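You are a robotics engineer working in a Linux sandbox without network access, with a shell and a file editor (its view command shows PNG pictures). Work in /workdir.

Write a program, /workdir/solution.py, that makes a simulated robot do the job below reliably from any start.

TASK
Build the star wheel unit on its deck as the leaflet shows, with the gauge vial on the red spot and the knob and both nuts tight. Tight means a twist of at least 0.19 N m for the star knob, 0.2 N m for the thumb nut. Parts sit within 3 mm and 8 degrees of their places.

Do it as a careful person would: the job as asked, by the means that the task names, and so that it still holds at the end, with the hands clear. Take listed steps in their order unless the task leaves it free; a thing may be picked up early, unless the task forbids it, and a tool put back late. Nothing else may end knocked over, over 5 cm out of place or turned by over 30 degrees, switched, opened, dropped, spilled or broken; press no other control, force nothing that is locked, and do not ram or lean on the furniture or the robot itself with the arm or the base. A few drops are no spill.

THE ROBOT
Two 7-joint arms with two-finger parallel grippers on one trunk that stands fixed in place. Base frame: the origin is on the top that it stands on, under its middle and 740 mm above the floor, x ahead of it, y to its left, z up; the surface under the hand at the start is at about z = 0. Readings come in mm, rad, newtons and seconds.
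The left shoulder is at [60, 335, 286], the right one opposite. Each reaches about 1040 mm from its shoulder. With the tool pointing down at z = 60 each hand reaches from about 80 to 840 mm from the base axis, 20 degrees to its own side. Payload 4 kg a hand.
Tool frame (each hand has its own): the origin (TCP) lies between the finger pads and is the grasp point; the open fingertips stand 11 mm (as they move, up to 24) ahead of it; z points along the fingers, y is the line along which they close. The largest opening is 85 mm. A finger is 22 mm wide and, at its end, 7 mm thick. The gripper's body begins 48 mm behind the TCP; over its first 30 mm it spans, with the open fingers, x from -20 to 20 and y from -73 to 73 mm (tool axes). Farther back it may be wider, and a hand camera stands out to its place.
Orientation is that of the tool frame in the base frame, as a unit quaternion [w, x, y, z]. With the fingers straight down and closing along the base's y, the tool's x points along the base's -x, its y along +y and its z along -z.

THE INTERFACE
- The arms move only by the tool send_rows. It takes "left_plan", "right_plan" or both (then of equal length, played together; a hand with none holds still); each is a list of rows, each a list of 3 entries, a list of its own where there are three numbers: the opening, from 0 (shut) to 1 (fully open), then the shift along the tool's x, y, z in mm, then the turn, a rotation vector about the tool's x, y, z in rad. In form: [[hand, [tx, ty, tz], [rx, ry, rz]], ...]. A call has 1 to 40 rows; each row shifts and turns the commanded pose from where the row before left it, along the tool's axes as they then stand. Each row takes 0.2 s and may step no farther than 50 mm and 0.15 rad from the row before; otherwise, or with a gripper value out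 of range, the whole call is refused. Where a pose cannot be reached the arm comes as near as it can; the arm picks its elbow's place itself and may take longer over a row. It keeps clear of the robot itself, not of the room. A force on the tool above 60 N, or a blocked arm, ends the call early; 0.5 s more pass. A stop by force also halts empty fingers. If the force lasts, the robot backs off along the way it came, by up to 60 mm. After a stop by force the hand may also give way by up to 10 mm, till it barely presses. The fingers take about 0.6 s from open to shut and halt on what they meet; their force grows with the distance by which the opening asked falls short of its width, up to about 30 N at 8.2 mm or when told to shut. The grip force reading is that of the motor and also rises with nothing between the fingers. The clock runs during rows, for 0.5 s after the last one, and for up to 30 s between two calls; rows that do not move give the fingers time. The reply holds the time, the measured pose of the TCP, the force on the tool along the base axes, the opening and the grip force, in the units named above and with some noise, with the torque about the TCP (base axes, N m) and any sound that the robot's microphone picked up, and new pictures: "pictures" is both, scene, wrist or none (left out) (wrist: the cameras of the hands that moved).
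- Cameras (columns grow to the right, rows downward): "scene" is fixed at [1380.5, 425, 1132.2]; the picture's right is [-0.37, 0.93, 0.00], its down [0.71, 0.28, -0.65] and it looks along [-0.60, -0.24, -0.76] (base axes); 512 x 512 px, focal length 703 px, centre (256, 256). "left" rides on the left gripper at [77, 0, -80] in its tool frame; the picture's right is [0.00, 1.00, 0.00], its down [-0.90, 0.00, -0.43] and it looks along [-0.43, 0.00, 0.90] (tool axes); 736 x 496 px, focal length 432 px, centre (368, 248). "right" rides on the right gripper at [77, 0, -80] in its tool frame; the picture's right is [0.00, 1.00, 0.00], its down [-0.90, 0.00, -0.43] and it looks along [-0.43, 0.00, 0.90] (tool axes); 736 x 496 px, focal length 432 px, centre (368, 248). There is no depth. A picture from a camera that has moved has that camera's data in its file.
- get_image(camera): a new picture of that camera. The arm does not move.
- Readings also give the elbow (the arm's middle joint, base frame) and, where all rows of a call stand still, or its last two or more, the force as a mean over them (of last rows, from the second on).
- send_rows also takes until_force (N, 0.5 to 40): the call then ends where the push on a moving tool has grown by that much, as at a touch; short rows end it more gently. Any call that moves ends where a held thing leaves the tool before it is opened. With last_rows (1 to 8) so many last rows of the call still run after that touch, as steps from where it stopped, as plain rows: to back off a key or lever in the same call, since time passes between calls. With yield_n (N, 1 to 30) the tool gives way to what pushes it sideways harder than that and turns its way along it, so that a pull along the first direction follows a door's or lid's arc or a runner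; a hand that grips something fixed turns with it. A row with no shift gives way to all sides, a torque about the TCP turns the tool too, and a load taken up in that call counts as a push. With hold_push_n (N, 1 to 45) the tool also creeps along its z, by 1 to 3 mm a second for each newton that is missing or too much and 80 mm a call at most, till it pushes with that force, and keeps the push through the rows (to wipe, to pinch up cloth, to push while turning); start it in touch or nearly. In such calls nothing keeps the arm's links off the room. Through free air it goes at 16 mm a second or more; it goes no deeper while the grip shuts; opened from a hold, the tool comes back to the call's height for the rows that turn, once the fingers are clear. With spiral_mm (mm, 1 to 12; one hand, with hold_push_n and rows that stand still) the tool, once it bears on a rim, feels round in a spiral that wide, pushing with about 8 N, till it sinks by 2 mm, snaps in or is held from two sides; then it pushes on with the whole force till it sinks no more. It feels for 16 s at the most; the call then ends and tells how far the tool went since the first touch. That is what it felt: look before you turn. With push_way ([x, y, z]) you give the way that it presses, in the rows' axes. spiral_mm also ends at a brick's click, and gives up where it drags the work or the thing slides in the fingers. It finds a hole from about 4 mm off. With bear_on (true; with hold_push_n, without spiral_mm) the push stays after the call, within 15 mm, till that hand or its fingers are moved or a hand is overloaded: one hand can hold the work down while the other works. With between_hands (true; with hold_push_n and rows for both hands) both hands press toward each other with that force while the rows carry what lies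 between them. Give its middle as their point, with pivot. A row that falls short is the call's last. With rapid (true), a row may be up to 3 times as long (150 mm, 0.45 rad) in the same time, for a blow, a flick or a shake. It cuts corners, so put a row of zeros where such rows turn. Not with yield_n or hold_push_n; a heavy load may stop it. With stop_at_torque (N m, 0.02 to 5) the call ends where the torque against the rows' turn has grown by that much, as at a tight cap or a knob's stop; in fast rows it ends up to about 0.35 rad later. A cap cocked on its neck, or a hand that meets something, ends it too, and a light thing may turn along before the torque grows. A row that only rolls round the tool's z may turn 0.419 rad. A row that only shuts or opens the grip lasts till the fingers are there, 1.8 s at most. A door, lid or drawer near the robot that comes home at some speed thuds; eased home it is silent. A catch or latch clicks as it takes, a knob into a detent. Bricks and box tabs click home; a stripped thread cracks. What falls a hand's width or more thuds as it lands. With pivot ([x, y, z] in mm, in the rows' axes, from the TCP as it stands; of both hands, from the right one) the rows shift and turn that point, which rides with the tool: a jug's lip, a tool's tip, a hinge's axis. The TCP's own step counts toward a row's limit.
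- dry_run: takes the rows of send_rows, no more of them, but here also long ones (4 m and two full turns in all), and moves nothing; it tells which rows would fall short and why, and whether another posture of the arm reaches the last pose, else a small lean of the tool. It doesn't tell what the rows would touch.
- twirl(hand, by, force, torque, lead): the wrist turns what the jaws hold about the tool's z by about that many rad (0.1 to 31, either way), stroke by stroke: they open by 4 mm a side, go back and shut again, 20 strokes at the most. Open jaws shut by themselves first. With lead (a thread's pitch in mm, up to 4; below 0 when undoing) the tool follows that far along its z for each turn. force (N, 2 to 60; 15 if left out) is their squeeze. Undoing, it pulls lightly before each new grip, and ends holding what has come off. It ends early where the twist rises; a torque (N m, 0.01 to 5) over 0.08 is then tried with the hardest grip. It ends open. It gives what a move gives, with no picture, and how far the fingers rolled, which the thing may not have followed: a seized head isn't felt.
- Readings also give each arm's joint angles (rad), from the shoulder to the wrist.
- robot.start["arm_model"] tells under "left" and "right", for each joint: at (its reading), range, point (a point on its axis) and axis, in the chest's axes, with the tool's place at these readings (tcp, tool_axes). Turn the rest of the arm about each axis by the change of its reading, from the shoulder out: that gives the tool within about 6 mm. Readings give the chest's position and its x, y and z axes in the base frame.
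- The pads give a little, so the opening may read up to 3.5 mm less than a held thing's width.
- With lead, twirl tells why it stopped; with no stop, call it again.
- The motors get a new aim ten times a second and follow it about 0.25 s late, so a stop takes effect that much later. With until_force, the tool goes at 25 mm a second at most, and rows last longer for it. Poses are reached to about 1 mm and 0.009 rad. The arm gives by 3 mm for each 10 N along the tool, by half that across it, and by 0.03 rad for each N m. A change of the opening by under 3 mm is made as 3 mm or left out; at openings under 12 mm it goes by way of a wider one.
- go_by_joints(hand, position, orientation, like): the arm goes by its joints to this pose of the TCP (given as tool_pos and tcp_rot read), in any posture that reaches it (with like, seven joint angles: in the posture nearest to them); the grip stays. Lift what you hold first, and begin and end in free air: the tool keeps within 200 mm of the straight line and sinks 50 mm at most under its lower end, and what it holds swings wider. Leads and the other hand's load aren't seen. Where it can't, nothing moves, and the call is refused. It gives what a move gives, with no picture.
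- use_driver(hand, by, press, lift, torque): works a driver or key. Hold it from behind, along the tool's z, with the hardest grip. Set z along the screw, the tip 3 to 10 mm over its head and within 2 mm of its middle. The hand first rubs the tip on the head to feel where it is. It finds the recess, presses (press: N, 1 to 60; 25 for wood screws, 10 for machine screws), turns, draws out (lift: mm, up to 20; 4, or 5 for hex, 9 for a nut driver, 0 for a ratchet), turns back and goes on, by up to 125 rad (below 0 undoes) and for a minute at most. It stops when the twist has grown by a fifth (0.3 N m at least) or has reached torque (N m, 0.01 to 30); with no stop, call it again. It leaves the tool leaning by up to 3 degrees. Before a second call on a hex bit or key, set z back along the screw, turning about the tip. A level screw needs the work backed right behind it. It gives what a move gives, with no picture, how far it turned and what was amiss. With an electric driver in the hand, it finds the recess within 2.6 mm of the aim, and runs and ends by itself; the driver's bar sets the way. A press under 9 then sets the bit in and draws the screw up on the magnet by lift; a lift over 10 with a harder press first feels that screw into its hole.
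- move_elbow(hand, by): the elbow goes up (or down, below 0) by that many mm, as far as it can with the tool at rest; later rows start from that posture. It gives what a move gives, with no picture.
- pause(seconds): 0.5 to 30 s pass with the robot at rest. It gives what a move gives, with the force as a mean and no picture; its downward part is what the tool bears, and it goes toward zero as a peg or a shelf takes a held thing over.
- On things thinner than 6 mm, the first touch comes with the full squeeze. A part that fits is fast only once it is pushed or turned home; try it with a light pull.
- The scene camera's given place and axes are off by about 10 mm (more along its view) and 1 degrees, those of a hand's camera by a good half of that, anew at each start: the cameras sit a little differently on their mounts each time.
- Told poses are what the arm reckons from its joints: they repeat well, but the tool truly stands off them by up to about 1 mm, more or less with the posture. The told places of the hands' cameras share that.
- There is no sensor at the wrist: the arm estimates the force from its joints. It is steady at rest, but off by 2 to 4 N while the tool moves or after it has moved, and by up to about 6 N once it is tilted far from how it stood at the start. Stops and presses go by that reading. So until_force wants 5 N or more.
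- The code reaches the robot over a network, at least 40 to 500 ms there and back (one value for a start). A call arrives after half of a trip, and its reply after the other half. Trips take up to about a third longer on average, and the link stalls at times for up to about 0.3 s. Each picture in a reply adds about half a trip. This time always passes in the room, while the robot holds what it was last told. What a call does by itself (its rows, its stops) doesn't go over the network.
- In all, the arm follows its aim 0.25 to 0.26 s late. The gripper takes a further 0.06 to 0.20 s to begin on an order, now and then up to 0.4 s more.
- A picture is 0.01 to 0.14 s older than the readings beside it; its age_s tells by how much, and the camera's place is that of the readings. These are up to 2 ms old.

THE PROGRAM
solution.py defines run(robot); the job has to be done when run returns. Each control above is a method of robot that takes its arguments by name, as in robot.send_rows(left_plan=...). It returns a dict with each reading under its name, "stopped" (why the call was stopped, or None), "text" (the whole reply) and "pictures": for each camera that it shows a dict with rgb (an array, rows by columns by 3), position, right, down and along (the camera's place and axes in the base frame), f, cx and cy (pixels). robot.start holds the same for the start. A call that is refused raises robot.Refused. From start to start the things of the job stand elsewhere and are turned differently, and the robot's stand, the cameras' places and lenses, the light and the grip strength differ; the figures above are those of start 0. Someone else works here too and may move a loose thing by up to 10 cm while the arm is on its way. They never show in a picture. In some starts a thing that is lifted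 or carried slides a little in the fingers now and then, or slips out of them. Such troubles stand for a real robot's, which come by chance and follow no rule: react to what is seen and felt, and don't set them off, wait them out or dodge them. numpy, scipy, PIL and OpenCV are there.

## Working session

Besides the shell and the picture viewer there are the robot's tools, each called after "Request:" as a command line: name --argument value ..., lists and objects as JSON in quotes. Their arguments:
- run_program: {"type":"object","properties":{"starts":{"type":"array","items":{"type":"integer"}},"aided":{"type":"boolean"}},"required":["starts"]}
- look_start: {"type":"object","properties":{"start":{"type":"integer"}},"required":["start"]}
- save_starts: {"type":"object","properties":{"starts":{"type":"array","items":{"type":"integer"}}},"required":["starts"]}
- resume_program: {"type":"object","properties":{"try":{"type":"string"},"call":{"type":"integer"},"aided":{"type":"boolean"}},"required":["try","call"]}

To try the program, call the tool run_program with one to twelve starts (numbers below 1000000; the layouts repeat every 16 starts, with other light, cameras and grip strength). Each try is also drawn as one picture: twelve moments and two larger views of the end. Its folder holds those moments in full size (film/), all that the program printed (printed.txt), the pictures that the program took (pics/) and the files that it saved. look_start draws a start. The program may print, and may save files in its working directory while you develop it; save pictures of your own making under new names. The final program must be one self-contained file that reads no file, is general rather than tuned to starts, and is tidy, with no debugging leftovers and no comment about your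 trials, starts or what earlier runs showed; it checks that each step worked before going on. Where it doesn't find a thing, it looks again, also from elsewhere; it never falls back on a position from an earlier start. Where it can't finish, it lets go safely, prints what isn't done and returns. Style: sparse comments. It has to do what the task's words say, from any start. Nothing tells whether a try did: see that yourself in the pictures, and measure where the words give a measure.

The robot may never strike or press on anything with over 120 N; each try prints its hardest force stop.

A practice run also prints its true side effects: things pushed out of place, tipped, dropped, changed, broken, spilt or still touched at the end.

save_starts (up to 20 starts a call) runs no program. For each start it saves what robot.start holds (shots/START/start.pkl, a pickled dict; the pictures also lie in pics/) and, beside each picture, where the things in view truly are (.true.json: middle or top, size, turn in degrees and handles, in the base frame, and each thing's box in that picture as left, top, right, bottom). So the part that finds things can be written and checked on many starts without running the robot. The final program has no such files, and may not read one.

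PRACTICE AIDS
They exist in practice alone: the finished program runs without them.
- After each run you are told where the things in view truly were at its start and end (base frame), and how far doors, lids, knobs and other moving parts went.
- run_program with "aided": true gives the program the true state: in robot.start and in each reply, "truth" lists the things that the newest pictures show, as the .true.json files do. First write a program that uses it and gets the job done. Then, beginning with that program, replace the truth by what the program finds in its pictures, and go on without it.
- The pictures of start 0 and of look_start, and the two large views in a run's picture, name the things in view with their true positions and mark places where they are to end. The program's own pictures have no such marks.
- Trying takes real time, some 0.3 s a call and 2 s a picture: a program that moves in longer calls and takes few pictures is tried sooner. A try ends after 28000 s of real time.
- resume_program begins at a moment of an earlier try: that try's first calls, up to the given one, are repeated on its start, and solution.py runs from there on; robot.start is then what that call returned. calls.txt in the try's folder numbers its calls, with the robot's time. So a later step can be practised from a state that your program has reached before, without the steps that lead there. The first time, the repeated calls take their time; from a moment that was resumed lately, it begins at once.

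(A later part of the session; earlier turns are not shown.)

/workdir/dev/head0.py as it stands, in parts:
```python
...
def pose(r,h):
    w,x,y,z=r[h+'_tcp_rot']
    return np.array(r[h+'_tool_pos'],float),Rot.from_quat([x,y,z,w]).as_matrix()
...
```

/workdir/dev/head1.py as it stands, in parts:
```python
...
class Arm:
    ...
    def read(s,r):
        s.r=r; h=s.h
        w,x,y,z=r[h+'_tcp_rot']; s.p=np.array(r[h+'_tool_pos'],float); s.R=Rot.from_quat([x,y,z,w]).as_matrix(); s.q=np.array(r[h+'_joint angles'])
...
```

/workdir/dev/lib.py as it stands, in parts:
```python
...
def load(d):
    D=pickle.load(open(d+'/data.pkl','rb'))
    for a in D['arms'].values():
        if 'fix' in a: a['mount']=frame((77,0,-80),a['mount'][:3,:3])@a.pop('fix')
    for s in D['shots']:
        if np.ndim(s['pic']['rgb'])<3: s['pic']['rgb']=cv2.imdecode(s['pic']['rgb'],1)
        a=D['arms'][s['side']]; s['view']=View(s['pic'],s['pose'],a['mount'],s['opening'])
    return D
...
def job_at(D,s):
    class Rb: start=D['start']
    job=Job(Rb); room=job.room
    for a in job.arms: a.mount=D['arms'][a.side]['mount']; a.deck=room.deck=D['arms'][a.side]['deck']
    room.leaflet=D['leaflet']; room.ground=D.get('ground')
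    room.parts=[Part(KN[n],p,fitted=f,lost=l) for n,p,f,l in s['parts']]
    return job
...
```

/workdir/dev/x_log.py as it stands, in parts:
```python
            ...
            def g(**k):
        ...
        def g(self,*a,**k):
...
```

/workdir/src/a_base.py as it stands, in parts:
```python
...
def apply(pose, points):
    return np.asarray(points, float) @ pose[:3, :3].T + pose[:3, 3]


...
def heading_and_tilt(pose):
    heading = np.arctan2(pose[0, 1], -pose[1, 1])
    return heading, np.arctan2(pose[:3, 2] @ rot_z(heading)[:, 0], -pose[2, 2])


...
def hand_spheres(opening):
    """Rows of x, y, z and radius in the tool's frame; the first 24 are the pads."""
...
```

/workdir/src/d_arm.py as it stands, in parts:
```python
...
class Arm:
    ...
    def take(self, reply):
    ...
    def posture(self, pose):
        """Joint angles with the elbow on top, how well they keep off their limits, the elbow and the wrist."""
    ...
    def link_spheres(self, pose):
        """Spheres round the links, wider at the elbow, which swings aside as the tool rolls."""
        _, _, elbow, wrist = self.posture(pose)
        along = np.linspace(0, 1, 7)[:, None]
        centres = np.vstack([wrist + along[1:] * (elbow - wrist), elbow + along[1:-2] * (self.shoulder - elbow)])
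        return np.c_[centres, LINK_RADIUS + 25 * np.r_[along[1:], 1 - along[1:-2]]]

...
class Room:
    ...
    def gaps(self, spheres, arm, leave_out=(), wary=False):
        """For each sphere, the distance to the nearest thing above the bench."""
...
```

```bash
cd /workdir && cat dev/ed.py dev/x_log.py dev/x_drop.py dev/lg.sh dev/lib.py dev/t_seek.py; ls dev runs | head -120
```

```text
def sub(path,a,b):
    path='/workdir/'+path; s=open(path).read(); assert s.count(a)==1,(path,s.count(a),a); open(path,'w').write(s.replace(a,b))
def between(path,a,b,new):
    path='/workdir/'+path; s=open(path).read(); assert s.count(a)==1,(path,s.count(a),a); i=s.index(a); j=s.index(b,i) if b else len(s); open(path,'w').write(s[:i]+new+s[j:])
A,B,C,D,J='src/a_base.py','src/b_view.py','src/c_parts.py','src/d_arm.py','src/e_job.py'


# ======== development overlay: logging only
import pickle, time, traceback
np.set_printoptions(precision=2,suppress=True,linewidth=200)
def run(robot):
    log=open('log.txt','w'); shots=[]; trace=[]; stack=[]; last=[None]; calls=[0]; now=[0.0]
    def L(*a): print('%6.1f #%d'%(now[0],calls[0]),'  '*len(stack),*a,file=log,flush=True)
    class Spy:
        start=robot.start; Refused=robot.Refused
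        def __getattr__(self,n):
            f=getattr(robot,n)
            def g(**k):
                r=f(**k); calls[0]+=1; now[0]=r.get('time_s',now[0])
                if r.get('stopped') and 'twist' not in r['stopped']: L('STOP',n,r['stopped'],{q:v for q,v in k.items() if 'plan' not in q})
                snd=[x for x in r['text'].split('\n') if 'sound' in x or 'hear' in x]
                if snd: L('SOUND',snd)
                if n=='twirl': L('twirl',k['by'],k['torque'],r.get('fingers rolled'),r.get('strokes'),bool(r['stopped']))
                if r.get('truth'): last[0]=r['truth']
                trace.append((calls[0],n,k,{q:v for q,v in r.items() if q not in('text','truth','pictures')}))
                return r
            return g
    def truth(kind,at):
        c=[t for t in last[0] or [] if t['name']==kind.name]
        if not c: return ''
        t=min(c,key=lambda t:np.linalg.norm(np.array(t['centre'])-at)); return 'TRUE %s yaw %s tilt %s'%(t['centre'],t['yaw'],t['tilt'])
    def mid(kind,pose): return apply(pose,(82.5 if kind is GUIDE else 0,0,kind.height/2))
    def show(x):
        if isinstance(x,Arm): return x.side
        if isinstance(x,tuple) and isinstance(x[0],Part): return show(x[0])
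        if isinstance(x,Part): m=mid(x.kind,x.pose); return '%s %s %.0f %s %s'%(x.kind.name,m,np.degrees(yaw_of(x.pose) if x.upright else x.axis_heading),('s%.2f '%x.score if x not in job.room.parts else '')+('' if x.upright else 'LEAN%.0f'%np.degrees(lean_of(x.pose))),truth(x.kind,m))
        if isinstance(x,Plan): return '%s %s head %.2f tilt %.2f spare %d cost %.2f%s'%(x.arm.side,x.part.kind.name,wrap(x.heading),x.tilt,x.spare,x.cost,' RELAY' if x.seat.on_bench else '')
        if isinstance(x,Seat): return 'seat%s'%x.pose[:3,3]
        if isinstance(x,(float,np.floating)): return '%.2f'%x
        if isinstance(x,np.ndarray) and x.shape==(4,4): return str(x[:3,3])
        return '' if x is None or isinstance(x,(list,tuple,View)) or np.ndim(x)>1 else str(x)
    def watch(cls,name,after=None,before=False):
        f=getattr(cls,name)
        def g(self,*a,**k):
            if before: L(name+':',*map(show,a))
            stack.append(name)
            try: r=f(self,*a,**k)
            except Trouble as e:
                stack.pop(); L(name,'!!',e); raise
            stack.pop()
            if after!=0: L(name,*map(show,a),'->',show(r),after(self,*a) if after else '')
            return r
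        setattr(cls,name,g)
    def held(job,arm,*a):
        h=arm.hold
        if not h: return ''
        c=inverse(h.first)@h.pose; m=mid(h.kind,arm.pose@h.pose)
        return 'open %.1f grip %.0f f %s change %s %s at %s %s'%(arm.opening,arm.reply[arm.side+'_grasp_force'],arm.force,c[:3,3],np.degrees(Rotation.from_matrix(c[:3,:3]).as_rotvec()),m,truth(h.kind,m))
    watch(Planner,'choose'); watch(Job,'close_look'); watch(Job,'fetch',lambda j,p:held(j,p.arm)); watch(Job,'check_hold',held); watch(Job,'lower',held)
    watch(Job,'confirm'); watch(Job,'centre_on'); watch(Job,'seek',before=True); watch(Job,'inspect'); watch(Job,'put_aside',before=True); watch(Job,'screw_down'); watch(Job,'tighten',before=True); watch(Job,'travel',0); watch(Job,'place',0)
    watch(Job,'take_stock',lambda j:' '.join('%s %.2f'%(p.kind.name.split()[-1],p.score) for p in j.room.parts)); watch(Hold,'update')
    for n in EXTRA_WATCH: watch(Job,n,before=True)
    def look(arm):
        v=real_look(arm); p=arm.reply['pictures'][arm.side]
        shots.append(dict(tag='/'.join(stack),call=calls[0],side=arm.side,pic=dict(p,rgb=cv2.imencode('.png',np.asarray(p['rgb']))[1]),opening=arm.opening,truth=last[0],
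            pose=arm.pose,held=arm.hold and (arm.hold.kind.name,arm.hold.pose),parts=[(q.kind.name,q.pose,q.fitted,q.lost) for q in job.room.parts]))
        return v
    real_look=Arm.look; Arm.look=look
    global LOG; LOG=L
    if RESUME:
        D=pickle.load(open('/workdir/runs/%s/data.pkl'%RESUME[0],'rb')); Spy.start=robot.start=D['start']; calls[0]=RESUME[1]
    job=Job(Spy()); t0=time.time()
    if RESUME:
        r=job.robot.pause(seconds=.5); s=[s for s in D['shots'] if s['call']<=RESUME[1]][-1]; KN={k.name:k for k in STOCK}
        for a in job.arms:
            a.take(r); a.goal=a.pose; a.grip=a.opening; a.mount=D['arms'][a.side]['mount']; a.deck=job.room.deck=D['arms'][a.side]['deck']
            if a.side==s['side']: job.active=a
        job.room.leaflet=D['leaflet']; job.room.ground=D['ground']; job.room.parts=[Part(KN[n],p,fitted=f,lost=l) for n,p,f,l in s['parts']]
    try: DEV_RUN(job)
    except Exception: L(traceback.format_exc()); print(traceback.format_exc()[-600:])
    finally:
        print('time',now[0],'calls',calls[0],'real %.0f'%(time.time()-t0))
        pickle.dump(dict(shots=shots,trace=trace,arms={a.side:dict(mount=a.mount,deck=a.deck) for a in job.arms},leaflet=job.room.leaflet,ground=job.room.ground,start=robot.start),open('data.pkl','wb'))
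EXTRA_WATCH=[]; RESUME=None
def DEV_RUN(job): job.build()
def DEV_RUN(job):
    job.find_bench()
    for arm in job.arms: job.calibrate(arm)
    job.take_stock()
    order=seats_in_order(); rng=np.random.default_rng(int(job.robot.start['right_tool_pos'][0]))
    for i,tilt,z in ((6,0.6,45),(9,1.0,90),(4,0.8,30),(7,0.6,15),(9,0.7,50),(6,1.0,80)):
      try:
        for _ in range(3):
            try:
                for p in job.room.parts:
                    if p.lost: job.seek(p)
                plan=job.planner.choose(order[i]); job.fetch(plan); break
            except Trouble as e: LOG('retry',e)
        arm,part=plan.arm,plan.part
        for stop in job.planner.free_seats(part.kind):
            spin=-heading_and_tilt(inverse(arm.hold.pose))[0]; t0=heading_and_tilt(arm.pose)[1]
            at=arm.deck@stop.pose; goal=shifted(at@flat(yaw=arm.bearing(at[:3,3])-yaw_of(at))@resting(part.kind,-tilt if t0<.4 else tilt,spin),UP*z)@inverse(arm.hold.pose)
            if job.room.clearance(arm,[goal],arm.shape(),[part])>25: break
        job.travel(arm,goal); arm.hold=None; arm.set_grip(85); part.lose(arm.pose[:3,3],''); LOG('=== DROPPED',part.kind.name)
        for _ in range(5):
            try:
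                if part.lost: job.seek(part)
                if arm.hold: job.put_aside(arm); continue
                if part.upright: LOG('=== UPRIGHT'); break
                plan=job.planner.choose(order[i]); arm=plan.arm; job.fetch(plan); job.place(plan.arm,plan.seat)
            except Trouble as e:
                LOG('=== TROUBLE',e)
                if 'again' in str(e) or 'no hand' in str(e): job.room.parts.remove(part); break
      except (Trouble,IndexError) as e: LOG('=== GAVE UP',e)
#!/bin/bash
grep -v '^ *\[' /workdir/runs/$1/log.txt | grep -v ' update ' | sed 's/; the commanded pose.*{/ {/; s/stopped in row/row/; s/  */ /g' | cut -c1-${2:-210}
import pickle,time,json,glob,sys
exec(''.join(open(f).read() for f in sorted(glob.glob('/workdir/src/[a-z]_*.py'))))
np.set_printoptions(precision=2,suppress=True,linewidth=170)
KN={k.name:k for k in STOCK}
def from_truth(t):
    k=KN[t['name']]; x,y,_=t['centre']; yaw=np.radians(t['yaw'])
    if k is GUIDE: return Part(k,flat(x,y,0,yaw-PI/2)@flat(-82.5))
    return Part(k,flat(x,y,0,yaw))
def load(d):
    D=pickle.load(open(d+'/data.pkl','rb'))
    for a in D['arms'].values():
        if 'fix' in a: a['mount']=frame((77,0,-80),a['mount'][:3,:3])@a.pop('fix')
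    for s in D['shots']:
        if np.ndim(s['pic']['rgb'])<3: s['pic']['rgb']=cv2.imdecode(s['pic']['rgb'],1)
        a=D['arms'][s['side']]; s['view']=View(s['pic'],s['pose'],a['mount'],s['opening'])
    return D
def save(im,name='/tmp/m.png'): cv2.imwrite(name,np.clip(im,0,255).astype(np.uint8)[...,::-1])
def grid(T,n):
    T=list(T); T+=[np.zeros_like(T[0])]*(-len(T)%n)
    return np.vstack([np.hstack(T[i:i+n]) for i in range(0,len(T),n)])
def hide_fixed(v,deck,leaflet):
    v.hide(apply(deck,[(x,y,z) for x in DECK_BOX[:2] for y in DECK_BOX[2:] for z in (0,-12)]))
    for (x,y),top in [((0,0),SHAFT_TOP)]+[(s,STUD_TOP) for s in STUDS]:
        v.hide(apply(deck,np.vstack([level_edges(arc(9,count=8,centre=(x,y)),z)[:,:3] for z in (0,top)])))
    v.hide(apply(leaflet,[(x,y,z) for x,z in((0,0),(-LEAFLET_RUN,LEAFLET_TOP),(-LEAFLET_DEPTH,0)) for y in(-LEAFLET_HALF,LEAFLET_HALF)]))

def job_at(D,s):
    class Rb: start=D['start']
    job=Job(Rb); room=job.room
    for a in job.arms: a.mount=D['arms'][a.side]['mount']; a.deck=room.deck=D['arms'][a.side]['deck']
    room.leaflet=D['leaflet']; room.ground=D.get('ground')
    room.parts=[Part(KN[n],p,fitted=f,lost=l) for n,p,f,l in s['parts']]
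    return job
def overlay(v,items,scale=1,mask=True):
    im=np.asarray(v.image).copy()
    if mask: im[v.open==0]*=.6
    im=cv2.resize(im,None,fx=scale,fy=scale)
    for kind,pose,col in items:
        e=visible_edges(kind,pose,v.eye)
        for p in (v.project(apply(pose,e[:,:3]))+.5)*scale-.5: cv2.circle(im,(int(round(p[0])),int(round(p[1]))),1,col,-1)
    return im
exec(open('/workdir/dev/lib.py').read())
for d in sys.argv[1:]:
    D=load('/workdir/runs/'+d); prev=None; n=0
    for s in D['shots']:
        first=s['tag']=='seek' and not (prev or '').startswith('seek'); prev=s['tag']
        if not first: continue
        job=job_at(D,s); L=[p for p in job.room.parts if p.lost]
        if not L: continue
        p=L[0]; k=p.kind; others=[q.middle for q in job.room.parts if q.kind is k and not q.lost]
        ts=[t for t in s['truth'] if t['name']==k.name and all(np.linalg.norm(t['centre']-o)>8 for o in others)]
        n+=1
        if n>5: break
        t0=time.time(); P=job.candidates(k,[s['view']],p.grip_point,170); o=[]
        for q in P:
            if all(np.linalg.norm(q.middle-r.middle)>15 for r in o): o.append(q)
        c=ts[0]['centre'] if ts else (0,0,0)
        print(d[4:],k.name.split()[-1],ts[0]['tilt'] if ts else 'unseen','%.0fs'%(time.time()-t0),' | '.join('%.2f %.0f %s'%(q.score,np.degrees(lean_of(q.pose)),'*%.0f'%e if (e:=np.linalg.norm(q.middle-c))<20 else q.middle.round()) for q in o[:3]),flush=True)
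dev:
ba0.py
ba1.py
build.sh
ed.py
head0.py
head1.py
lg.sh
lib.py
meas.py
meas2.py
sc.py
t1.py
t2.py
t3.py
t_acc.py
t_after.py
t_deck.py
t_dims.py
t_find.py
t_hold.py
t_hover.py
t_id.py
t_id2.py
t_lying.py
t_plan.py
t_right.py
t_seek.py
t_tumble.py
v0.py
x8.npy
x_a.py
x_b.py
x_c.py
x_collect.py
x_d.py
x_drop.py
x_e1.py
x_e2.py
x_log.py
x_spiral.py
x_sync.py

runs:
002_start8
003_start8
004_start8
005_start8
006_start8
007_start8
008_start0
008_start8
009_start0
010_start0
011_start0
011_start8
012_start8
013_start8
014_start8
015_start17
015_start18
015_start19
015_start20
015_start21
015_start31
016_start22
016_start23
016_start25
016_start26
016_start27
016_start28
016_start29
016_start30
017_start32
017_start33
017_start40
017_start47
018_start33
019_start32
020_start32
021_start32
022_start32
023_start48
023_start49
023_start51
023_start57
023_start62
023_start63
024_start49
025_start63
025_start65
026_start65
027_start66
027_start67
027_start68
027_start72
027_start73
027_start77
028_start68
028_start72
```

```bash
cd /workdir && dev/lg.sh 028_start68 170 | head -120
```

```text
 166.2 #88 take_stock -> wheel 0.83 wheel 0.89 guide 0.89 vial 0.73 collar 0.92 knob 0.75 disc 0.93 spacer 0.68 sleeve 0.93 sleeve 0.86 nut 0.92 nut 0.88
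 166.2 #88 choose -> left thumb nut head -0.68 tilt 0.00 spare 16 cost 0.23 
 196.3 #90 close_look left thumb nut [318.71 120.17 13.27] -0 TRUE [318.0, 120.0, 13.0] yaw 75.0 tilt 0 -> 0.87 
 200.7 #95 close_look left thumb nut [318.73 119.88 13.27] -0 TRUE [318.0, 120.0, 13.0] yaw 75.0 tilt 0 -> 0.29 
 213.5 #107 fetch left thumb nut head -0.68 tilt 0.00 spare 16 cost 0.23 -> open 24.9 grip 41 f [-0.3 0.6 0.5] change [0. 0. 0.] [0. 0. 0.] at [318.96 120.79 53.17] TRUE 
 221.5 #109 === DROPPED thumb nut
 221.5 #109 seek: thumb nut [739.6 -92.4 13. ] 0 TRUE [710.0, -80.0, 13.0] yaw 61.0 tilt 180
 233.8 #115 inspect thumb nut [711.69 -80.79 13.23] 0 s0.77 TRUE [710.0, -80.0, 13.0] yaw 61.0 tilt 180 -> thumb nut [710.4 -80.08 13.2 ] -69 s0.67 LEAN180 TRUE [710.0, -
 233.8 #115 seek thumb nut [710.4 -80.08 13.2 ] -69 LEAN180 TRUE [710.0, -80.0, 13.0] yaw 61.0 tilt 180 -> 
 233.8 #115 choose -> left thumb nut head -0.16 tilt 0.78 spare 16 cost 1.80 RELAY 
 243.1 #118 close_look left thumb nut [710.7 -80.17 13.2 ] -61 LEAN180 TRUE [710.0, -80.0, 13.0] yaw 61.0 tilt 180 -> 0.31 
 247.4 #123 close_look left thumb nut [710.6 -80.2 13.2] -52 LEAN180 TRUE [710.0, -80.0, 13.0] yaw 61.0 tilt 180 -> 0.10 
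 260.4 #135 fetch left thumb nut head -0.16 tilt 0.78 spare 16 cost 1.80 RELAY -> open 24.4 grip 41 f [-0.7 -2.4 1.9] change [0. 0. 0.] [0. 0. 0.] at [710.73 -80.21 53.41
 273.4 #138 check_hold left seat[ 60. 200. -12.] [356.73 70.8 12.46] -> open 24.4 grip 41 f [-0.42 -1.6 -0.17] change [-0.03 -0.02 0.04] [-0.08 0. 0. ] at [349.98 59.1 38
 279.5 #143 STOP send_rows row 6 (left hand): the force on the tool changed by as much as was asked {'until_force': 8}
 279.5 #143 lower left seat[ 60. 200. -12.] [356.73 70.8 12.46] -> open 24.4 grip 41 f [ 1.1 0.2 -0.2] change [-0.03 -0.02 0.04] [-0.08 0. 0. ] at [349.49 59.34 11.85] TR
 282.8 #146 seek: thumb nut [350.25 59.54 12.46] -120 LEAN90 TRUE [350.0, 59.0, 13.0] yaw 150.0 tilt 90
 300.4 #155 inspect thumb nut [349.56 59.34 12.74] -119 s0.65 LEAN90 TRUE [350.0, 59.0, 13.0] yaw 150.0 tilt 90 -> thumb nut [349.85 58.64 12.68] -120 s0.44 LEAN90 TRUE [
 329.4 #163 inspect thumb nut [471.24 -75.07 23.84] -90 s0.42 LEAN72 TRUE [350.0, 59.0, 13.0] yaw 150.0 tilt 90 -> thumb nut [487.05 -89.38 23.82] 90 s0.35 LEAN72 TRUE [3
 454.0 #228 inspect thumb nut [ 4.42 482.99 12.74] 31 s0.57 LEAN90 TRUE [220.0, 86.0, 13.0] yaw 100.0 tilt 0 -> thumb nut [ 4.42 482.99 12.74] 31 s0.00 LEAN90 TRUE [220.0
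 454.0 #228 seek thumb nut [349.85 58.64 12.68] -120 LEAN90 TRUE [350.0, 59.0, 13.0] yaw 150.0 tilt 90 -> 
 454.0 #228 choose -> left thumb nut head -2.09 tilt -0.65 spare 16 cost 3.06 RELAY 
 489.6 #231 close_look left thumb nut [349.8 58.14 12.67] -121 LEAN90 TRUE [350.0, 59.0, 13.0] yaw 150.0 tilt 90 -> 0.47 
 493.9 #236 close_look left thumb nut [349.9 57.82 12.66] -122 LEAN90 TRUE [350.0, 59.0, 13.0] yaw 150.0 tilt 90 -> 0.26 
 507.2 #248 fetch left thumb nut head -2.09 tilt -0.65 spare 16 cost 3.06 RELAY -> open 24.4 grip 41 f [-1.6 -1.5 3.7] change [0. 0. 0.] [0. 0. 0.] at [349.2 54.59 52.84]
 514.1 #250 check_hold left seat[180. -40. -12.] [590.08 179.87 -0.04] -> open 24.4 grip 41 f [ 0.4 -0.79 -2.49] change [-0.09 -0.11 -0.01] [-0. -0.06 0. ] at [590.54 178
 517.9 #253 STOP send_rows row 6 (left hand): the force on the tool changed by as much as was asked {'until_force': 8}
 517.9 #253 lower left seat[180. -40. -12.] [590.08 179.87 -0.04] -> open 24.4 grip 41 f [-0.6 -0.3 -0.5] change [-0.09 -0.11 -0.01] [-0. -0.06 0. ] at [589.6 179.73 16.1
 521.3 #256 seek: thumb nut [590.08 179.87 12.96] -120 TRUE [589.0, 179.0, 13.0] yaw 166.0 tilt 0
 539.0 #265 inspect thumb nut [589.38 179.25 13.24] -0 s0.96 TRUE [589.0, 179.0, 13.0] yaw 166.0 tilt 0 -> thumb nut [589.44 179.49 13.23] -0 s0.90 TRUE [589.0, 179.0, 13
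 539.0 #265 seek thumb nut [589.44 179.49 13.23] -0 TRUE [589.0, 179.0, 13.0] yaw 166.0 tilt 0 -> 
 539.0 #265 === UPRIGHT
 539.0 #265 choose -> left star knob head -0.79 tilt 0.00 spare 16 cost 0.00 
 546.5 #267 close_look left star knob [334.18 -38.7 14.27] 32 TRUE [334.0, -39.0, 14.0] yaw -135.0 tilt 0 -> 0.58 
 550.9 #272 close_look left star knob [334.2 -38.65 14.27] 32 TRUE [334.0, -39.0, 14.0] yaw -135.0 tilt 0 -> 0.05 
 564.1 #284 fetch left star knob head -0.79 tilt 0.00 spare 16 cost 0.00 -> open 46.1 grip 41 f [-2.4 0. 0.4] change [0. 0. 0.] [0. 0. 0.] at [334.51 -38.6 54.15] TRUE [3
 575.6 #288 === DROPPED star knob
 575.6 #288 seek: star knob [814.8 -92.4 14. ] 0 TRUE [826.0, -117.0, 23.0] yaw -43.0 tilt 83
 610.5 #298 inspect star knob [ 952.69 -249.21 18.94] 5 s0.69 LEAN54 TRUE [818.0, -114.0, 23.0] yaw -40.0 tilt 90 -> star knob [ 950.46 -213.43 18.94] 5 s0.39 LEAN54 TRUE
 615.2 #300 inspect star knob [ 950.63 -226.04 18.94] 5 s0.68 LEAN54 TRUE [818.0, -114.0, 23.0] yaw -40.0 tilt 90 -> star knob [ 976.54 -208.67 23.23] -175 s0.35 LEAN90 T
 627.2 #307 inspect star knob [ 948.81 -204.64 18.94] 5 s0.68 LEAN54 TRUE [818.0, -114.0, 23.0] yaw -40.0 tilt 90 -> star knob [ 977.58 -223.81 23.24] -175 s0.30 LEAN90 T
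 659.6 #315 inspect star knob [657.56 -76. 35.24] -80 s0.44 LEAN90 TRUE [818.0, -114.0, 23.0] yaw -40.0 tilt 90 -> star knob [667.56 -68.34 23.22] -0 s0.31 LEAN90 TRUE [8
 717.9 #350 inspect star knob [ 121.7 -444.67 18.94] -94 s0.64 LEAN54 TRUE [818.0, -114.0, 23.0] yaw -40.0 tilt 90 -> star knob [ 121.7 -444.67 18.94] -94 s0.00 LEAN54 TR
 717.9 #350 inspect star knob [ 164.23 -444.69 18.94] -86 s0.63 LEAN54 TRUE [818.0, -114.0, 23.0] yaw -40.0 tilt 90 -> star knob [ 164.23 -444.69 18.94] -86 s0.00 LEAN54 
 717.9 #350 inspect star knob [ 168.98 -477.77 18.95] -88 s0.59 LEAN54 TRUE [818.0, -114.0, 23.0] yaw -40.0 tilt 90 -> star knob [ 168.98 -477.77 18.95] -88 s0.00 LEAN54 
 760.8 #355 inspect star knob [ 958.19 -311.92 18.95] 5 s0.56 LEAN54 TRUE [818.0, -114.0, 23.0] yaw -40.0 tilt 90 -> star knob [ 954.21 -271.47 18.94] 1 s0.37 LEAN54 TRUE
 760.8 #355 inspect star knob [ 46.66 -422.74 23.24] 133 s0.53 LEAN90 TRUE [818.0, -114.0, 23.0] yaw -40.0 tilt 90 -> star knob [ 46.66 -422.74 23.24] 133 s0.00 LEAN90 TR
 760.8 #355 inspect star knob [ 65.45 385.44 23.24] 29 s0.47 LEAN90 TRUE [818.0, -114.0, 23.0] yaw -40.0 tilt 90 -> star knob [ 65.45 385.44 23.24] 29 s0.00 LEAN90 TRUE [
 822.9 #390 inspect star knob [1053.07 -468.68 18.95] -78 s0.60 LEAN54 TRUE [818.0, -114.0, 23.0] yaw -40.0 tilt 90 -> star knob [1053.07 -468.68 18.95] -78 s0.00 LEAN54 
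 868.9 #396 inspect star knob [ 182.41 -437.91 18.94] -88 s0.58 LEAN54 TRUE [818.0, -114.0, 23.0] yaw -40.0 tilt 90 -> star knob [ 185.26 -432.62 18.94] -86 s0.34 LEAN54 
 868.9 #396 inspect star knob [1023.79 -468.1 18.95] -82 s0.56 LEAN54 TRUE [818.0, -114.0, 23.0] yaw -40.0 tilt 90 -> star knob [1023.79 -468.1 18.95] -82 s0.00 LEAN54 TR
 868.9 #396 inspect star knob [ 81.11 -472.03 18.95] -94 s0.54 LEAN54 TRUE [818.0, -114.0, 23.0] yaw -40.0 tilt 90 -> star knob [ 81.11 -472.03 18.95] -94 s0.00 LEAN54 TR
 868.9 #396 inspect star knob [ 924.19 -470.13 18.95] -89 s0.53 LEAN54 TRUE [818.0, -114.0, 23.0] yaw -40.0 tilt 90 -> star knob [ 924.19 -470.13 18.95] -89 s0.00 LEAN54 
 868.9 #396 seek !! the star knob was not found again
 868.9 #396 === TROUBLE the star knob was not found again
 868.9 #396 choose -> left steel sleeve head -1.01 tilt 0.00 spare 16 cost 0.00 
 884.4 #401 close_look left steel sleeve [274.82 -11.83 11.19] 0 TRUE [274.0, -11.0, 11.0] yaw -98.0 tilt 0 -> 0.85 
 888.8 #406 close_look left steel sleeve [274.89 -11.92 11.17] 0 TRUE [274.0, -11.0, 11.0] yaw -98.0 tilt 0 -> 0.12 
 901.5 #418 fetch left steel sleeve head -1.01 tilt 0.00 spare 16 cost 0.00 -> open 20.0 grip 41 f [-1.1 -0.9 0.2] change [0. 0. 0.] [0. 0. 0.] at [275. -12.36 51.86] TRU
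 910.2 #421 travel !! the left hand found no clear way
 910.2 #421 === GAVE UP the left hand found no clear way
 910.2 #421 choose -> left red gauge vial head -0.52 tilt 0.85 spare 16 cost 2.11 
 916.9 #422 SOUND ['heard: thud']
 917.7 #423 close_look left red gauge vial [ 884.78 -138.91 38.68] 0 TRUE [885.0, -139.0, 39.0] yaw -7.0 tilt 0 -> 0.89 
 922.1 #428 close_look left red gauge vial [ 884.78 -138.95 38.67] 1 TRUE [885.0, -139.0, 39.0] yaw -7.0 tilt 0 -> 0.04 
 932.8 #438 fetch left red gauge vial head -0.52 tilt 0.85 spare 16 cost 2.11 -> open 20.3 grip 41 f [ 0.6 -3.1 -0.2] change [0. 0. 0.] [0. 0. 0.] at [ 885.27 -139.39 78.
 941.0 #440 === DROPPED red gauge vial
 941.0 #440 seek: red gauge vial [ 320.5 -116.5 38.5] 0 TRUE [331.0, -128.0, 15.0] yaw 33.0 tilt 90
1053.8 #501 inspect red gauge vial [ 330.82 -127.11 15.18] -57 s0.48 LEAN90 TRUE [331.0, -128.0, 15.0] yaw 33.0 tilt 90 -> red gauge vial [ 318.33 -111.61 15.21] 123 s0.3
1216.5 #580 seek !! the red gauge vial was not found again
1216.5 #580 === TROUBLE the red gauge vial was not found again
1216.5 #580 === GAVE UP list index out of range
1216.5 #580 choose -> left thumb nut head -0.99 tilt 0.00 spare 16 cost 0.49 
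1255.7 #584 close_look left thumb nut [220.68 84.93 13.28] -0 TRUE [220.0, 86.0, 13.0] yaw 100.0 tilt 0 -> 0.73 
1260.1 #589 close_look left thumb nut [220.53 85. 13.3 ] -0 TRUE [220.0, 86.0, 13.0] yaw 100.0 tilt 0 -> 0.16 
1272.9 #601 fetch left thumb nut head -0.99 tilt 0.00 spare 16 cost 0.49 -> open 24.9 grip 40 f [-0.7 -1.3 0.8] change [0. 0. 0.] [0. 0. 0.] at [220.63 85.88 53.1 ] TRUE 
1281.4 #604 travel !! the left hand found no clear way
1281.4 #604 === GAVE UP the left hand found no clear way
```

```bash
cd /workdir && dev/lg.sh 028_start72 170 | head -100
```

```text
 158.2 #60 take_stock -> wheel 0.85 wheel 0.78 guide 0.94 vial 0.74 collar 0.97 knob 0.79 disc 0.81 spacer 0.73 sleeve 0.93 sleeve 0.92 nut 0.91 nut 0.87
 158.2 #60 choose -> left thumb nut head -1.04 tilt 0.00 spare 16 cost 0.00 
 192.0 #62 close_look left thumb nut [ 366.37 -187.65 13.48] -0 TRUE [366.0, -188.0, 13.0] yaw 116.0 tilt 0 -> 0.51 
 197.8 #67 close_look left thumb nut [ 366.57 -187.55 13.48] -0 TRUE [366.0, -188.0, 13.0] yaw 116.0 tilt 0 -> 0.23 
 210.7 #76 fetch left thumb nut head -1.04 tilt 0.00 spare 16 cost 0.00 -> open 24.8 grip 31 f [1.9 0.5 0.2] change [0. 0. 0.] [0. 0. 0.] at [ 366.74 -187.16 53.88] TRUE 
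 215.9 #78 === DROPPED thumb nut
 215.9 #78 seek: thumb nut [ 521.6 -219.8 13. ] 0 TRUE [486.0, -182.0, 13.0] yaw 9.0 tilt 180
 238.1 #85 inspect thumb nut [ 487.74 -183.4 13.52] 0 s0.83 TRUE [486.0, -182.0, 13.0] yaw 9.0 tilt 180 -> thumb nut [ 485.86 -182.07 13.48] 110 s0.59 LEAN180 TRUE [486.0
 253.4 #89 seek thumb nut [ 485.86 -182.07 13.48] 110 LEAN180 TRUE [486.0, -182.0, 13.0] yaw 9.0 tilt 180 -> 
 253.4 #89 choose -> left thumb nut head -0.17 tilt 0.78 spare 16 cost 2.16 RELAY 
 275.6 #94 close_look left thumb nut [ 485.87 -181.43 13.48] 115 LEAN180 TRUE [486.0, -182.0, 13.0] yaw 9.0 tilt 180 -> 0.65 
 280.3 #98 close_look left thumb nut [ 485.71 -181.32 13.48] 117 LEAN180 TRUE [486.0, -182.0, 13.0] yaw 9.0 tilt 180 -> 0.19 
 294.7 #108 fetch left thumb nut head -0.17 tilt 0.78 spare 16 cost 2.16 RELAY -> open 24.4 grip 31 f [ 3.4 -1.3 -0.1] change [0. 0. 0.] [0. 0. 0.] at [ 485.83 -181.65 53
 310.3 #115 check_hold left seat[-20. 240. -12.] [ 379.38 -180.62 12.74] -> open 24.4 grip 31 f [ 0.24 1.62 -0.9 ] change [-0.08 -0.06 0.1 ] [ 0.03 -0.16 -0. ] at [ 369.6
 314.9 #118 lower left seat[-20. 240. -12.] [ 379.38 -180.62 12.74] -> open 24.4 grip 31 f [0.7 2.9 4. ] change [-0.08 -0.06 0.1 ] [ 0.03 -0.16 -0. ] at [ 371.12 -189.48 
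 319.2 #121 seek: thumb nut [ 370.19 -189.82 12.74] -135 LEAN90 TRUE [371.0, -189.0, 13.0] yaw 135.0 tilt 90
 342.6 #128 inspect thumb nut [435.79 -16.36 25.03] 180 s0.56 LEAN90 TRUE [371.0, -189.0, 13.0] yaw 135.0 tilt 90 -> thumb nut [440.05 2.31 24.99] 180 s0.30 LEAN90 TRUE [
 361.8 #134 inspect thumb nut [ 371.83 -188.84 13.01] -137 s0.56 LEAN90 TRUE [371.0, -189.0, 13.0] yaw 135.0 tilt 90 -> thumb nut [ 371.93 -188.94 12.99] -134 s0.46 LEAN9
 412.6 #152 inspect thumb nut [ 781.93 -305.86 13.52] 0 s0.59 TRUE [572.0, -282.0, 13.0] yaw -104.0 tilt 0 -> thumb nut [ 781.93 -305.86 13.52] 0 s0.00 TRUE [572.0, -282.
 412.6 #152 inspect thumb nut [ 779.57 -333.57 13.52] -0 s0.46 TRUE [572.0, -282.0, 13.0] yaw -104.0 tilt 0 -> thumb nut [ 779.57 -333.57 13.52] -0 s0.00 TRUE [572.0, -28
 466.4 #166 travel !! the right hand found no clear way
 507.4 #179 seek thumb nut [ 371.93 -188.94 12.99] -134 LEAN90 TRUE [371.0, -189.0, 13.0] yaw 135.0 tilt 90 -> 
 507.4 #179 choose -> left thumb nut head -2.33 tilt -0.39 spare 16 cost 2.33 RELAY 
 550.8 #185 close_look left thumb nut [ 371.34 -188.63 12.98] -135 LEAN90 TRUE [371.0, -189.0, 13.0] yaw 135.0 tilt 90 -> 0.86 
 556.6 #190 close_look left thumb nut [ 371.36 -188.83 12.97] -135 LEAN90 TRUE [371.0, -189.0, 13.0] yaw 135.0 tilt 90 -> 0.19 
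 572.7 #202 fetch left thumb nut head -2.33 tilt -0.39 spare 16 cost 2.33 RELAY -> open 24.4 grip 30 f [ 2.4 -0.1 -1. ] change [0. 0. 0.] [0. 0. 0.] at [ 370.89 -188.4 52
 582.8 #206 check_hold left seat[ 20. 320. -12.] [ 330.21 -269.82 0.24] -> open 24.4 grip 31 f [1.04 2.55 0.02] change [-0.13 -0.01 0.05] [ 0. -0.13 -0. ] at [ 330.01 -26
 589.6 #211 lower left seat[ 20. 320. -12.] [ 330.21 -269.82 0.24] -> open 24.4 grip 31 f [-0.2 3.3 4.4] change [-0.13 -0.01 0.05] [ 0. -0.13 -0. ] at [ 330.02 -270.76 14
 593.9 #214 seek: thumb nut [ 330.21 -269.82 13.24] -135 TRUE [329.0, -271.0, 13.0] yaw -153.0 tilt 0
 620.2 #224 inspect thumb nut [ 329.13 -271.27 13.53] -0 s0.94 TRUE [329.0, -271.0, 13.0] yaw -153.0 tilt 0 -> thumb nut [ 329.15 -271.61 13.41] -0 s0.87 TRUE [329.0, -27
 620.2 #224 seek thumb nut [ 329.15 -271.61 13.41] -0 TRUE [329.0, -271.0, 13.0] yaw -153.0 tilt 0 -> 
 620.2 #224 === UPRIGHT
 620.2 #224 choose -> right star knob head -0.01 tilt 0.00 spare 16 cost 0.00 
 625.6 #226 close_look right star knob [ 449.99 -271.02 14.52] -1 TRUE [450.0, -270.0, 14.0] yaw -117.0 tilt 0 -> 1.46 
 631.4 #231 close_look right star knob [ 449.81 -270.93 14.5 ] -1 TRUE [450.0, -270.0, 14.0] yaw -117.0 tilt 0 -> 0.21 
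 648.1 #243 fetch right star knob head -0.01 tilt 0.00 spare 16 cost 0.00 -> open 45.9 grip 30 f [ 0.1 0.1 -1.9] change [0. 0. 0.] [0. 0. 0.] at [ 450.39 -271.82 53.98] T
 667.9 #250 === DROPPED star knob
 667.9 #250 seek: star knob [363.3 393.2 14. ] 0 TRUE [339.0, 445.0, 16.0] yaw 165.0 tilt 10
 679.3 #253 travel !! the right hand found no clear way
 679.3 #253 seek !! the right hand found no clear way
 679.3 #253 === TROUBLE the right hand found no clear way
 679.3 #253 seek: star knob [363.3 393.2 14. ] 0 TRUE [347.0, 440.0, 14.0] yaw 164.0 tilt 0
 685.6 #256 travel !! the right hand found no clear way
 685.6 #256 seek !! the right hand found no clear way
 685.6 #256 === TROUBLE the right hand found no clear way
 685.6 #256 seek: star knob [363.3 393.2 14. ] 0 TRUE [347.0, 440.0, 14.0] yaw 164.0 tilt 0
 690.9 #259 travel !! the right hand found no clear way
 690.9 #259 seek !! the right hand found no clear way
 690.9 #259 === TROUBLE the right hand found no clear way
 690.9 #259 seek: star knob [363.3 393.2 14. ] 0 TRUE [347.0, 440.0, 14.0] yaw 164.0 tilt 0
 696.1 #262 travel !! the right hand found no clear way
 696.1 #262 seek !! the right hand found no clear way
 696.1 #262 === TROUBLE the right hand found no clear way
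 696.1 #262 seek: star knob [363.3 393.2 14. ] 0 TRUE [347.0, 440.0, 14.0] yaw 164.0 tilt 0
 701.4 #265 travel !! the right hand found no clear way
 701.4 #265 seek !! the right hand found no clear way
 701.4 #265 === TROUBLE the right hand found no clear way
 701.4 #265 seek: star knob [363.3 393.2 14. ] 0 TRUE [347.0, 440.0, 14.0] yaw 164.0 tilt 0
 706.7 #268 travel !! the right hand found no clear way
 706.7 #268 seek !! the right hand found no clear way
 706.7 #268 retry the right hand found no clear way
 706.7 #268 seek: star knob [363.3 393.2 14. ] 0 TRUE [347.0, 440.0, 14.0] yaw 164.0 tilt 0
 712.0 #271 travel !! the right hand found no clear way
 712.0 #271 seek !! the right hand found no clear way
 712.0 #271 retry the right hand found no clear way
 712.0 #271 seek: star knob [363.3 393.2 14. ] 0 TRUE [347.0, 440.0, 14.0] yaw 164.0 tilt 0
 717.2 #274 travel !! the right hand found no clear way
 717.2 #274 seek !! the right hand found no clear way
 717.2 #274 retry the right hand found no clear way
 717.2 #274 Traceback (most recent call last):
 File "solution.py", line 1894, in run
 try: DEV_RUN(job)
 ~~~~~~~^^^^^
 File "solution.py", line 1916, in DEV_RUN
 spin=-heading_and_tilt(inverse(arm.hold.pose))[0]; t0=heading_and_tilt(arm.pose)[1]
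 ^^^^^^^^^^^^^
AttributeError: 'NoneType' object has no attribute 'pose'
```

```bash
cd /workdir && cat > dev/t_route.py <<'E'
exec(open('/workdir/dev/lib.py').read())
d,call,side=sys.argv[1],int(sys.argv[2]),sys.argv[3]
D=pickle.load(open('/workdir/runs/'+d+'/data.pkl','rb'))
s=[s for s in D['shots'] if s['call']<=call][-1]
job=job_at(D,s); room=job.room; arm=[a for a in job.arms if a.side==side][0]
for c,n,k,r in D['trace']:
    if call-3<=c<=call+3:
        arm.take(r); print(c,n,len(k.get(side+'_plan',[])),arm.pose[:3,3],np.round(heading_and_tilt(arm.pose),2),'slack %.2f'%arm.posture(arm.pose)[1],arm.posture(arm.pose)[0],arm.joints,r['stopped'])
        sh=hand_spheres(85); g=room.gaps(np.c_[apply(arm.pose,sh[:,:3]),sh[:,3]],arm); l=room.gaps(arm.link_spheres(arm.pose),arm); print('   hand gap %.1f'%g.min(),'links',l.round())
print([ (a.side,a.parking[:3,3]) for a in job.arms])
E
python3 dev/t_route.py 028_start72 251 right; python3 dev/t_route.py 028_start68 419 left;  python3 dev/t_route.py 028_start72 165 right
```

```text
248 send_rows 2 [363.7 393.3 145.2] [1.18 1.  ] slack -1.14 [ 1.17  0.88  0.    1.58  3.14  0.31 -3.14] [ 1.1   0.89 -0.12  1.57 -0.17 -0.33  0.24] None
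   hand gap 94.5 links [140. 119.  93.  70.  50.  36.  36.  51.  79.  86.]
249 send_rows 2 [363.4 393.3 121.3] [1.18 1.  ] slack -1.14 [ 1.17  0.92  0.    1.58  3.14  0.37 -3.13] [ 1.08  0.93 -0.15  1.57 -0.18 -0.38  0.28] None
   hand gap 82.1 links [146. 121.  96.  73.  54.  39.  35.  48.  76.  83.]
250 send_rows 1 [363.3 393.2 121.3] [1.18 1.  ] slack -1.13 [ 1.17  0.92  0.    1.58  3.13  0.37 -3.13] [ 1.08  0.93 -0.15  1.57 -0.18 -0.37  0.28] None
   hand gap 82.2 links [146. 121.  96.  73.  54.  39.  35.  48.  76.  83.]
251 send_rows 5 [363.2 393.  171.8] [1.18 1.  ] slack -1.13 [ 1.17  0.83  0.    1.57  3.13  0.26 -3.13] [ 1.1   0.84 -0.12  1.57 -0.21 -0.27  0.29] None
   hand gap 112.4 links [135. 115.  88.  65.  46.  33.  36.  54.  82.  89.]
252 send_rows 5 [363.6 393.  221.7] [1.18 1.  ] slack -1.13 [ 1.17  0.75  0.    1.54  3.13  0.15 -3.12] [ 1.12  0.75 -0.08  1.54 -0.24 -0.15  0.29] None
   hand gap 120.1 links [132. 110.  81.  58.  40.  31.  40.  60.  90.  95.]
253 send_rows 5 [363.3 392.9 271.5] [1.17 1.  ] slack -1.03 [ 1.17  0.67  0.    1.49  3.03  0.03 -3.03] [ 1.16  0.68 -0.02  1.49 -0.27 -0.03  0.28] None
   hand gap 89.0 links [126. 104.  74.  51.  36.  32.  45.  68.  97.  99.]
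254 send_rows 3 [363.3 392.5 299.9] [1.18 1.  ] slack -0.14 [ 1.17  0.64  0.    1.46  0.01  0.04 -0.01] [ 1.19  0.64  0.02  1.46 -0.27  0.04  0.27] None
   hand gap 68.0 links [125. 102.  72.  49.  36.  34.  49.  72. 101. 101.]
[('left', array([530. , 330. , 450.8])), ('right', array([ 530. , -330. ,  450.8]))]
416 send_rows 1 [274.7 -12.4  30.5] [-1.01 -0.  ] slack 0.31 [ 1.01  0.66  0.    2.   -0.    0.49  0.  ] [ 1.47  0.74  0.67  2.02 -0.77  0.65  0.73] None
   hand gap 31.0 links [131. 116. 102.  90.  81.  75.  81.  95. 116. 100.]
417 send_rows 1 [274.7 -12.4  30.5] [-1.01  0.  ] slack 0.30 [ 1.01  0.66  0.    2.   -0.    0.48  0.01] [ 1.47  0.74  0.67  2.02 -0.77  0.65  0.73] None
   hand gap 31.0 links [131. 115. 102.  90.  81.  75.  81.  95. 116. 100.]
418 send_rows 4 [274.7 -12.2  71.2] [-1.01  0.  ] slack 0.42 [ 1.01  0.57  0.    1.97 -0.    0.6   0.01] [ 1.52  0.66  0.74  1.99 -0.67  0.74  0.65] None
   hand gap 51.5 links [128. 111.  97.  86.  79.  76.  86. 103. 124. 105.]
419 send_rows 5 [274.7 -12.  121.1] [-1.01  0.  ] slack 0.45 [ 1.01  0.47  0.    1.93 -0.    0.75  0.01] [ 1.59  0.58  0.84  1.95 -0.56  0.87  0.56] None
   hand gap 95.0 links [126. 107.  92.  83.  80.  82.  96. 113. 134. 111.]
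420 send_rows 6 [274.4 -11.7 170.4] [-1.01  0.  ] slack 0.36 [ 1.01  0.38  0.    1.86 -0.    0.9   0.  ] [ 1.65  0.5   0.92  1.88 -0.47  1.    0.49] None
   hand gap 132.7 links [123. 103.  89.  83.  84.  92. 107. 124. 143. 115.]
421 send_rows 5 [274.6 -11.8 221.2] [-1.01  0.  ] slack 0.29 [ 1.01  0.31  0.    1.77 -0.    1.05  0.  ] [ 1.69  0.41  0.95  1.8  -0.38  1.13  0.4 ] None
   hand gap 133.0 links [121. 100.  88.  85.  90. 103. 118. 134. 151. 119.]
422 send_rows 28 [ 874.7 -132.4  122.2] [-0.52  0.85] slack 0.18 [ 0.52  1.27  0.    0.57 -0.    0.46  0.  ] [ 0.69  1.31  0.76  0.59 -1.05  0.58  0.41] None
   hand gap 47.4 links [196. 198. 210. 229. 255. 278. 240. 183. 120.  59.]
[('left', array([530.1, 330. , 450.7])), ('right', array([ 530.1, -330. ,  450.7]))]
162 send_rows 25 [ 218.1 -143.1  338.3] [2.89 0.65] slack 0.06 [ 0.39  0.18  0.    1.77 -0.37  1.73  2.54] [ 0.54  0.18  0.17  1.77 -0.39  1.75  2.57] None
   hand gap 158.9 links [280. 248. 221. 199. 184. 176. 180. 185. 188. 123.]
163 send_rows 1 [ 218.4 -143.1  338.2] [2.89 0.65] slack 0.07 [ 0.39  0.18  0.    1.77 -0.38  1.73  2.53] [ 0.54  0.18  0.18  1.77 -0.39  1.75  2.57] None
   hand gap 159.1 links [280. 248. 221. 200. 184. 176. 180. 185. 188. 123.]
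164 send_rows 1 [ 218.4 -143.1  338.2] [2.89 0.65] slack 0.07 [ 0.39  0.18  0.    1.77 -0.38  1.73  2.53] [ 0.54  0.18  0.18  1.77 -0.39  1.75  2.57] None
   hand gap 159.1 links [280. 248. 221. 200. 184. 176. 180. 185. 188. 123.]
165 send_rows 1 [ 218.4 -143.1  338.2] [2.89 0.65] slack 0.07 [ 0.39  0.18  0.    1.77 -0.38  1.73  2.53] [ 0.54  0.18  0.18  1.77 -0.39  1.75  2.57] None
   hand gap 159.1 links [280. 248. 221. 200. 184. 176. 180. 185. 188. 123.]
166 send_rows 1 [ 218.4 -143.1  338.2] [2.89 0.65] slack 0.07 [ 0.39  0.18  0.    1.77 -0.38  1.73  2.53] [ 0.54  0.18  0.18  1.77 -0.39  1.75  2.57] None
   hand gap 159.1 links [280. 248. 221. 200. 184. 176. 180. 185. 188. 123.]
167 send_rows 25 [ 528.2 -329.1  451.1] [-0.   0.3] slack 0.14 [ 0.    0.16  0.    1.27  0.    1.41 -0.01] [ 0.53  0.17  0.67  1.29 -0.14  1.42  0.11] None
   hand gap 167.1 links [326. 333. 293. 258. 226. 201. 201. 202. 189. 124.]
168 move_elbow 0 [ 528.1 -329.1  451.2] [-0.   0.3] slack 0.14 [ 0.    0.16  0.    1.27  0.    1.41 -0.01] [ 0.53  0.17  0.67  1.29 -0.14  1.42  0.11] None
   hand gap 167.2 links [326. 332. 293. 257. 226. 201. 201. 202. 189. 124.]
[('left', array([530. , 330. , 450.8])), ('right', array([ 530. , -330. ,  450.8]))]
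```

```bash
cd /workdir && cat dev/t_id2.py | head -60; (time python3 dev/t_seek.py 028_start68 028_start72 027_start67 027_start73) 2>&1 | tail -40
```

```text
exec(open('/workdir/dev/lib.py').read()); exec(open('/tmp/id.py').read())
SLEEVE.bore=5.25
HEAD={1:-120,3:-130,4:-57,6:-135,8:-17,10:None}
C=[]
for i,(r,name,D,W,I) in enumerate(pickle.load(open('/tmp/tcases.pkl','rb'))):
    k=KN[name]; job=job_at(D,W[0]); near=[p for p in job.room.parts if p.lost and p.kind is k][0].grip_point
    t=min([t for s in W for t in s['truth'] if t['name']==name],key=lambda t:np.linalg.norm(t['centre']-near))
    c=np.array(t['centre']); od=job.room.over_deck(c); place=np.r_[c[:2]+(2,-1),job.room.deck[2,3]-12*(not od)]
    for S in [W]+[I]*(i in (0,1,2,4,5)): C.append((i,k,t,[job.mask(s['view'],deck=not od) for s in S],place))
print(' '.join('%3s%3d   '%(k.name.split()[-1][:3],t['tilt']) for i,k,t,_,_ in C))
for a in sys.argv[1:]:
    exec(a); out=[]
    for i,k,t,V,place in C:
        P=identify(V,k,place)
        def good(p):
            if abs(np.degrees(lean_of(p.pose))-t['tilt'])>40: return False
            if not p.lying: return True
            h=HEAD[i] if HEAD[i] is not None else t['yaw']-90
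            return abs(wrap(p.axis_heading-np.radians(h),PI if k is SLEEVE else 2*PI))<.7
        g=max(p.score for p in P if good(p)); b=max(p.score for p in P if not good(p))
        out.append('%2.0f%+4.0f   '%(100*g,100*(g-b)))
    print(' '.join(out),a,flush=True)
start68 nut 180 2s 0.85 180 *0 | 0.45 180 [668. -75.  25.] | 0.36 72 [563. -99.  12.]
start68 nut 90 3s 0.70 90 *1 | 0.65 0 [229.  79.  13.] | 0.50 72 [474. -69.  24.]
start68 nut 0 2s 0.91 0 *1 | 0.46 90 [445. 121.  25.] | 0.42 180 [658. 125.  25.]
start68 knob 90 3s 0.78 90 *1 | 0.46 90 [657. -73.  35.] | 0.45 54 [704.  -2.  19.]
start68 vial 90 1s 0.84 90 *1 | 0.68 90 [462. -77.  27.] | 0.40 0 [297. -53.  39.]
start72 nut 180 2s 0.79 180 *1 | 0.49 0 [ 576. -272.   14.] | 0.41 180 [ 471. -263.   14.]
start72 nut 90 3s 0.58 90 *1 | 0.50 0 [ 244. -124.   14.] | 0.44 72 [421. -70.  24.]
start72 nut 0 2s 0.64 0 [ 324. -147.   14.] | 0.61 0 *1 | 0.48 180 [ 240. -124.   14.]
start67 collar 0 1s 0.86 0 *1 | 0.67 0 [226. 142.   5.] | 0.46 90 [401. 134.  33.]
start67 collar 0 1s 0.85 0 *1 | 0.42 90 [364. 114.  21.] | 0.28 90 [439. 307.  21.]
start67 wheel 0 0s 0.96 0 *1
start67 nut 180 2s 0.82 180 *1 | 0.42 72 [552. -51.  23.] | 0.41 72 [608. -94.  11.]
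start67 nut 180 2s 0.81 180 *2 | 0.39 72 [389. -96.  11.] | 0.36 72 [603. -96.  11.]
start73 knob 0 2s 0.61 54 *9 | 0.42 54 [ 93. 340.  18.] | 0.37 54 [ 78. 295.  18.]

real	0m33.687s
user	0m31.980s
sys	0m1.231s
```

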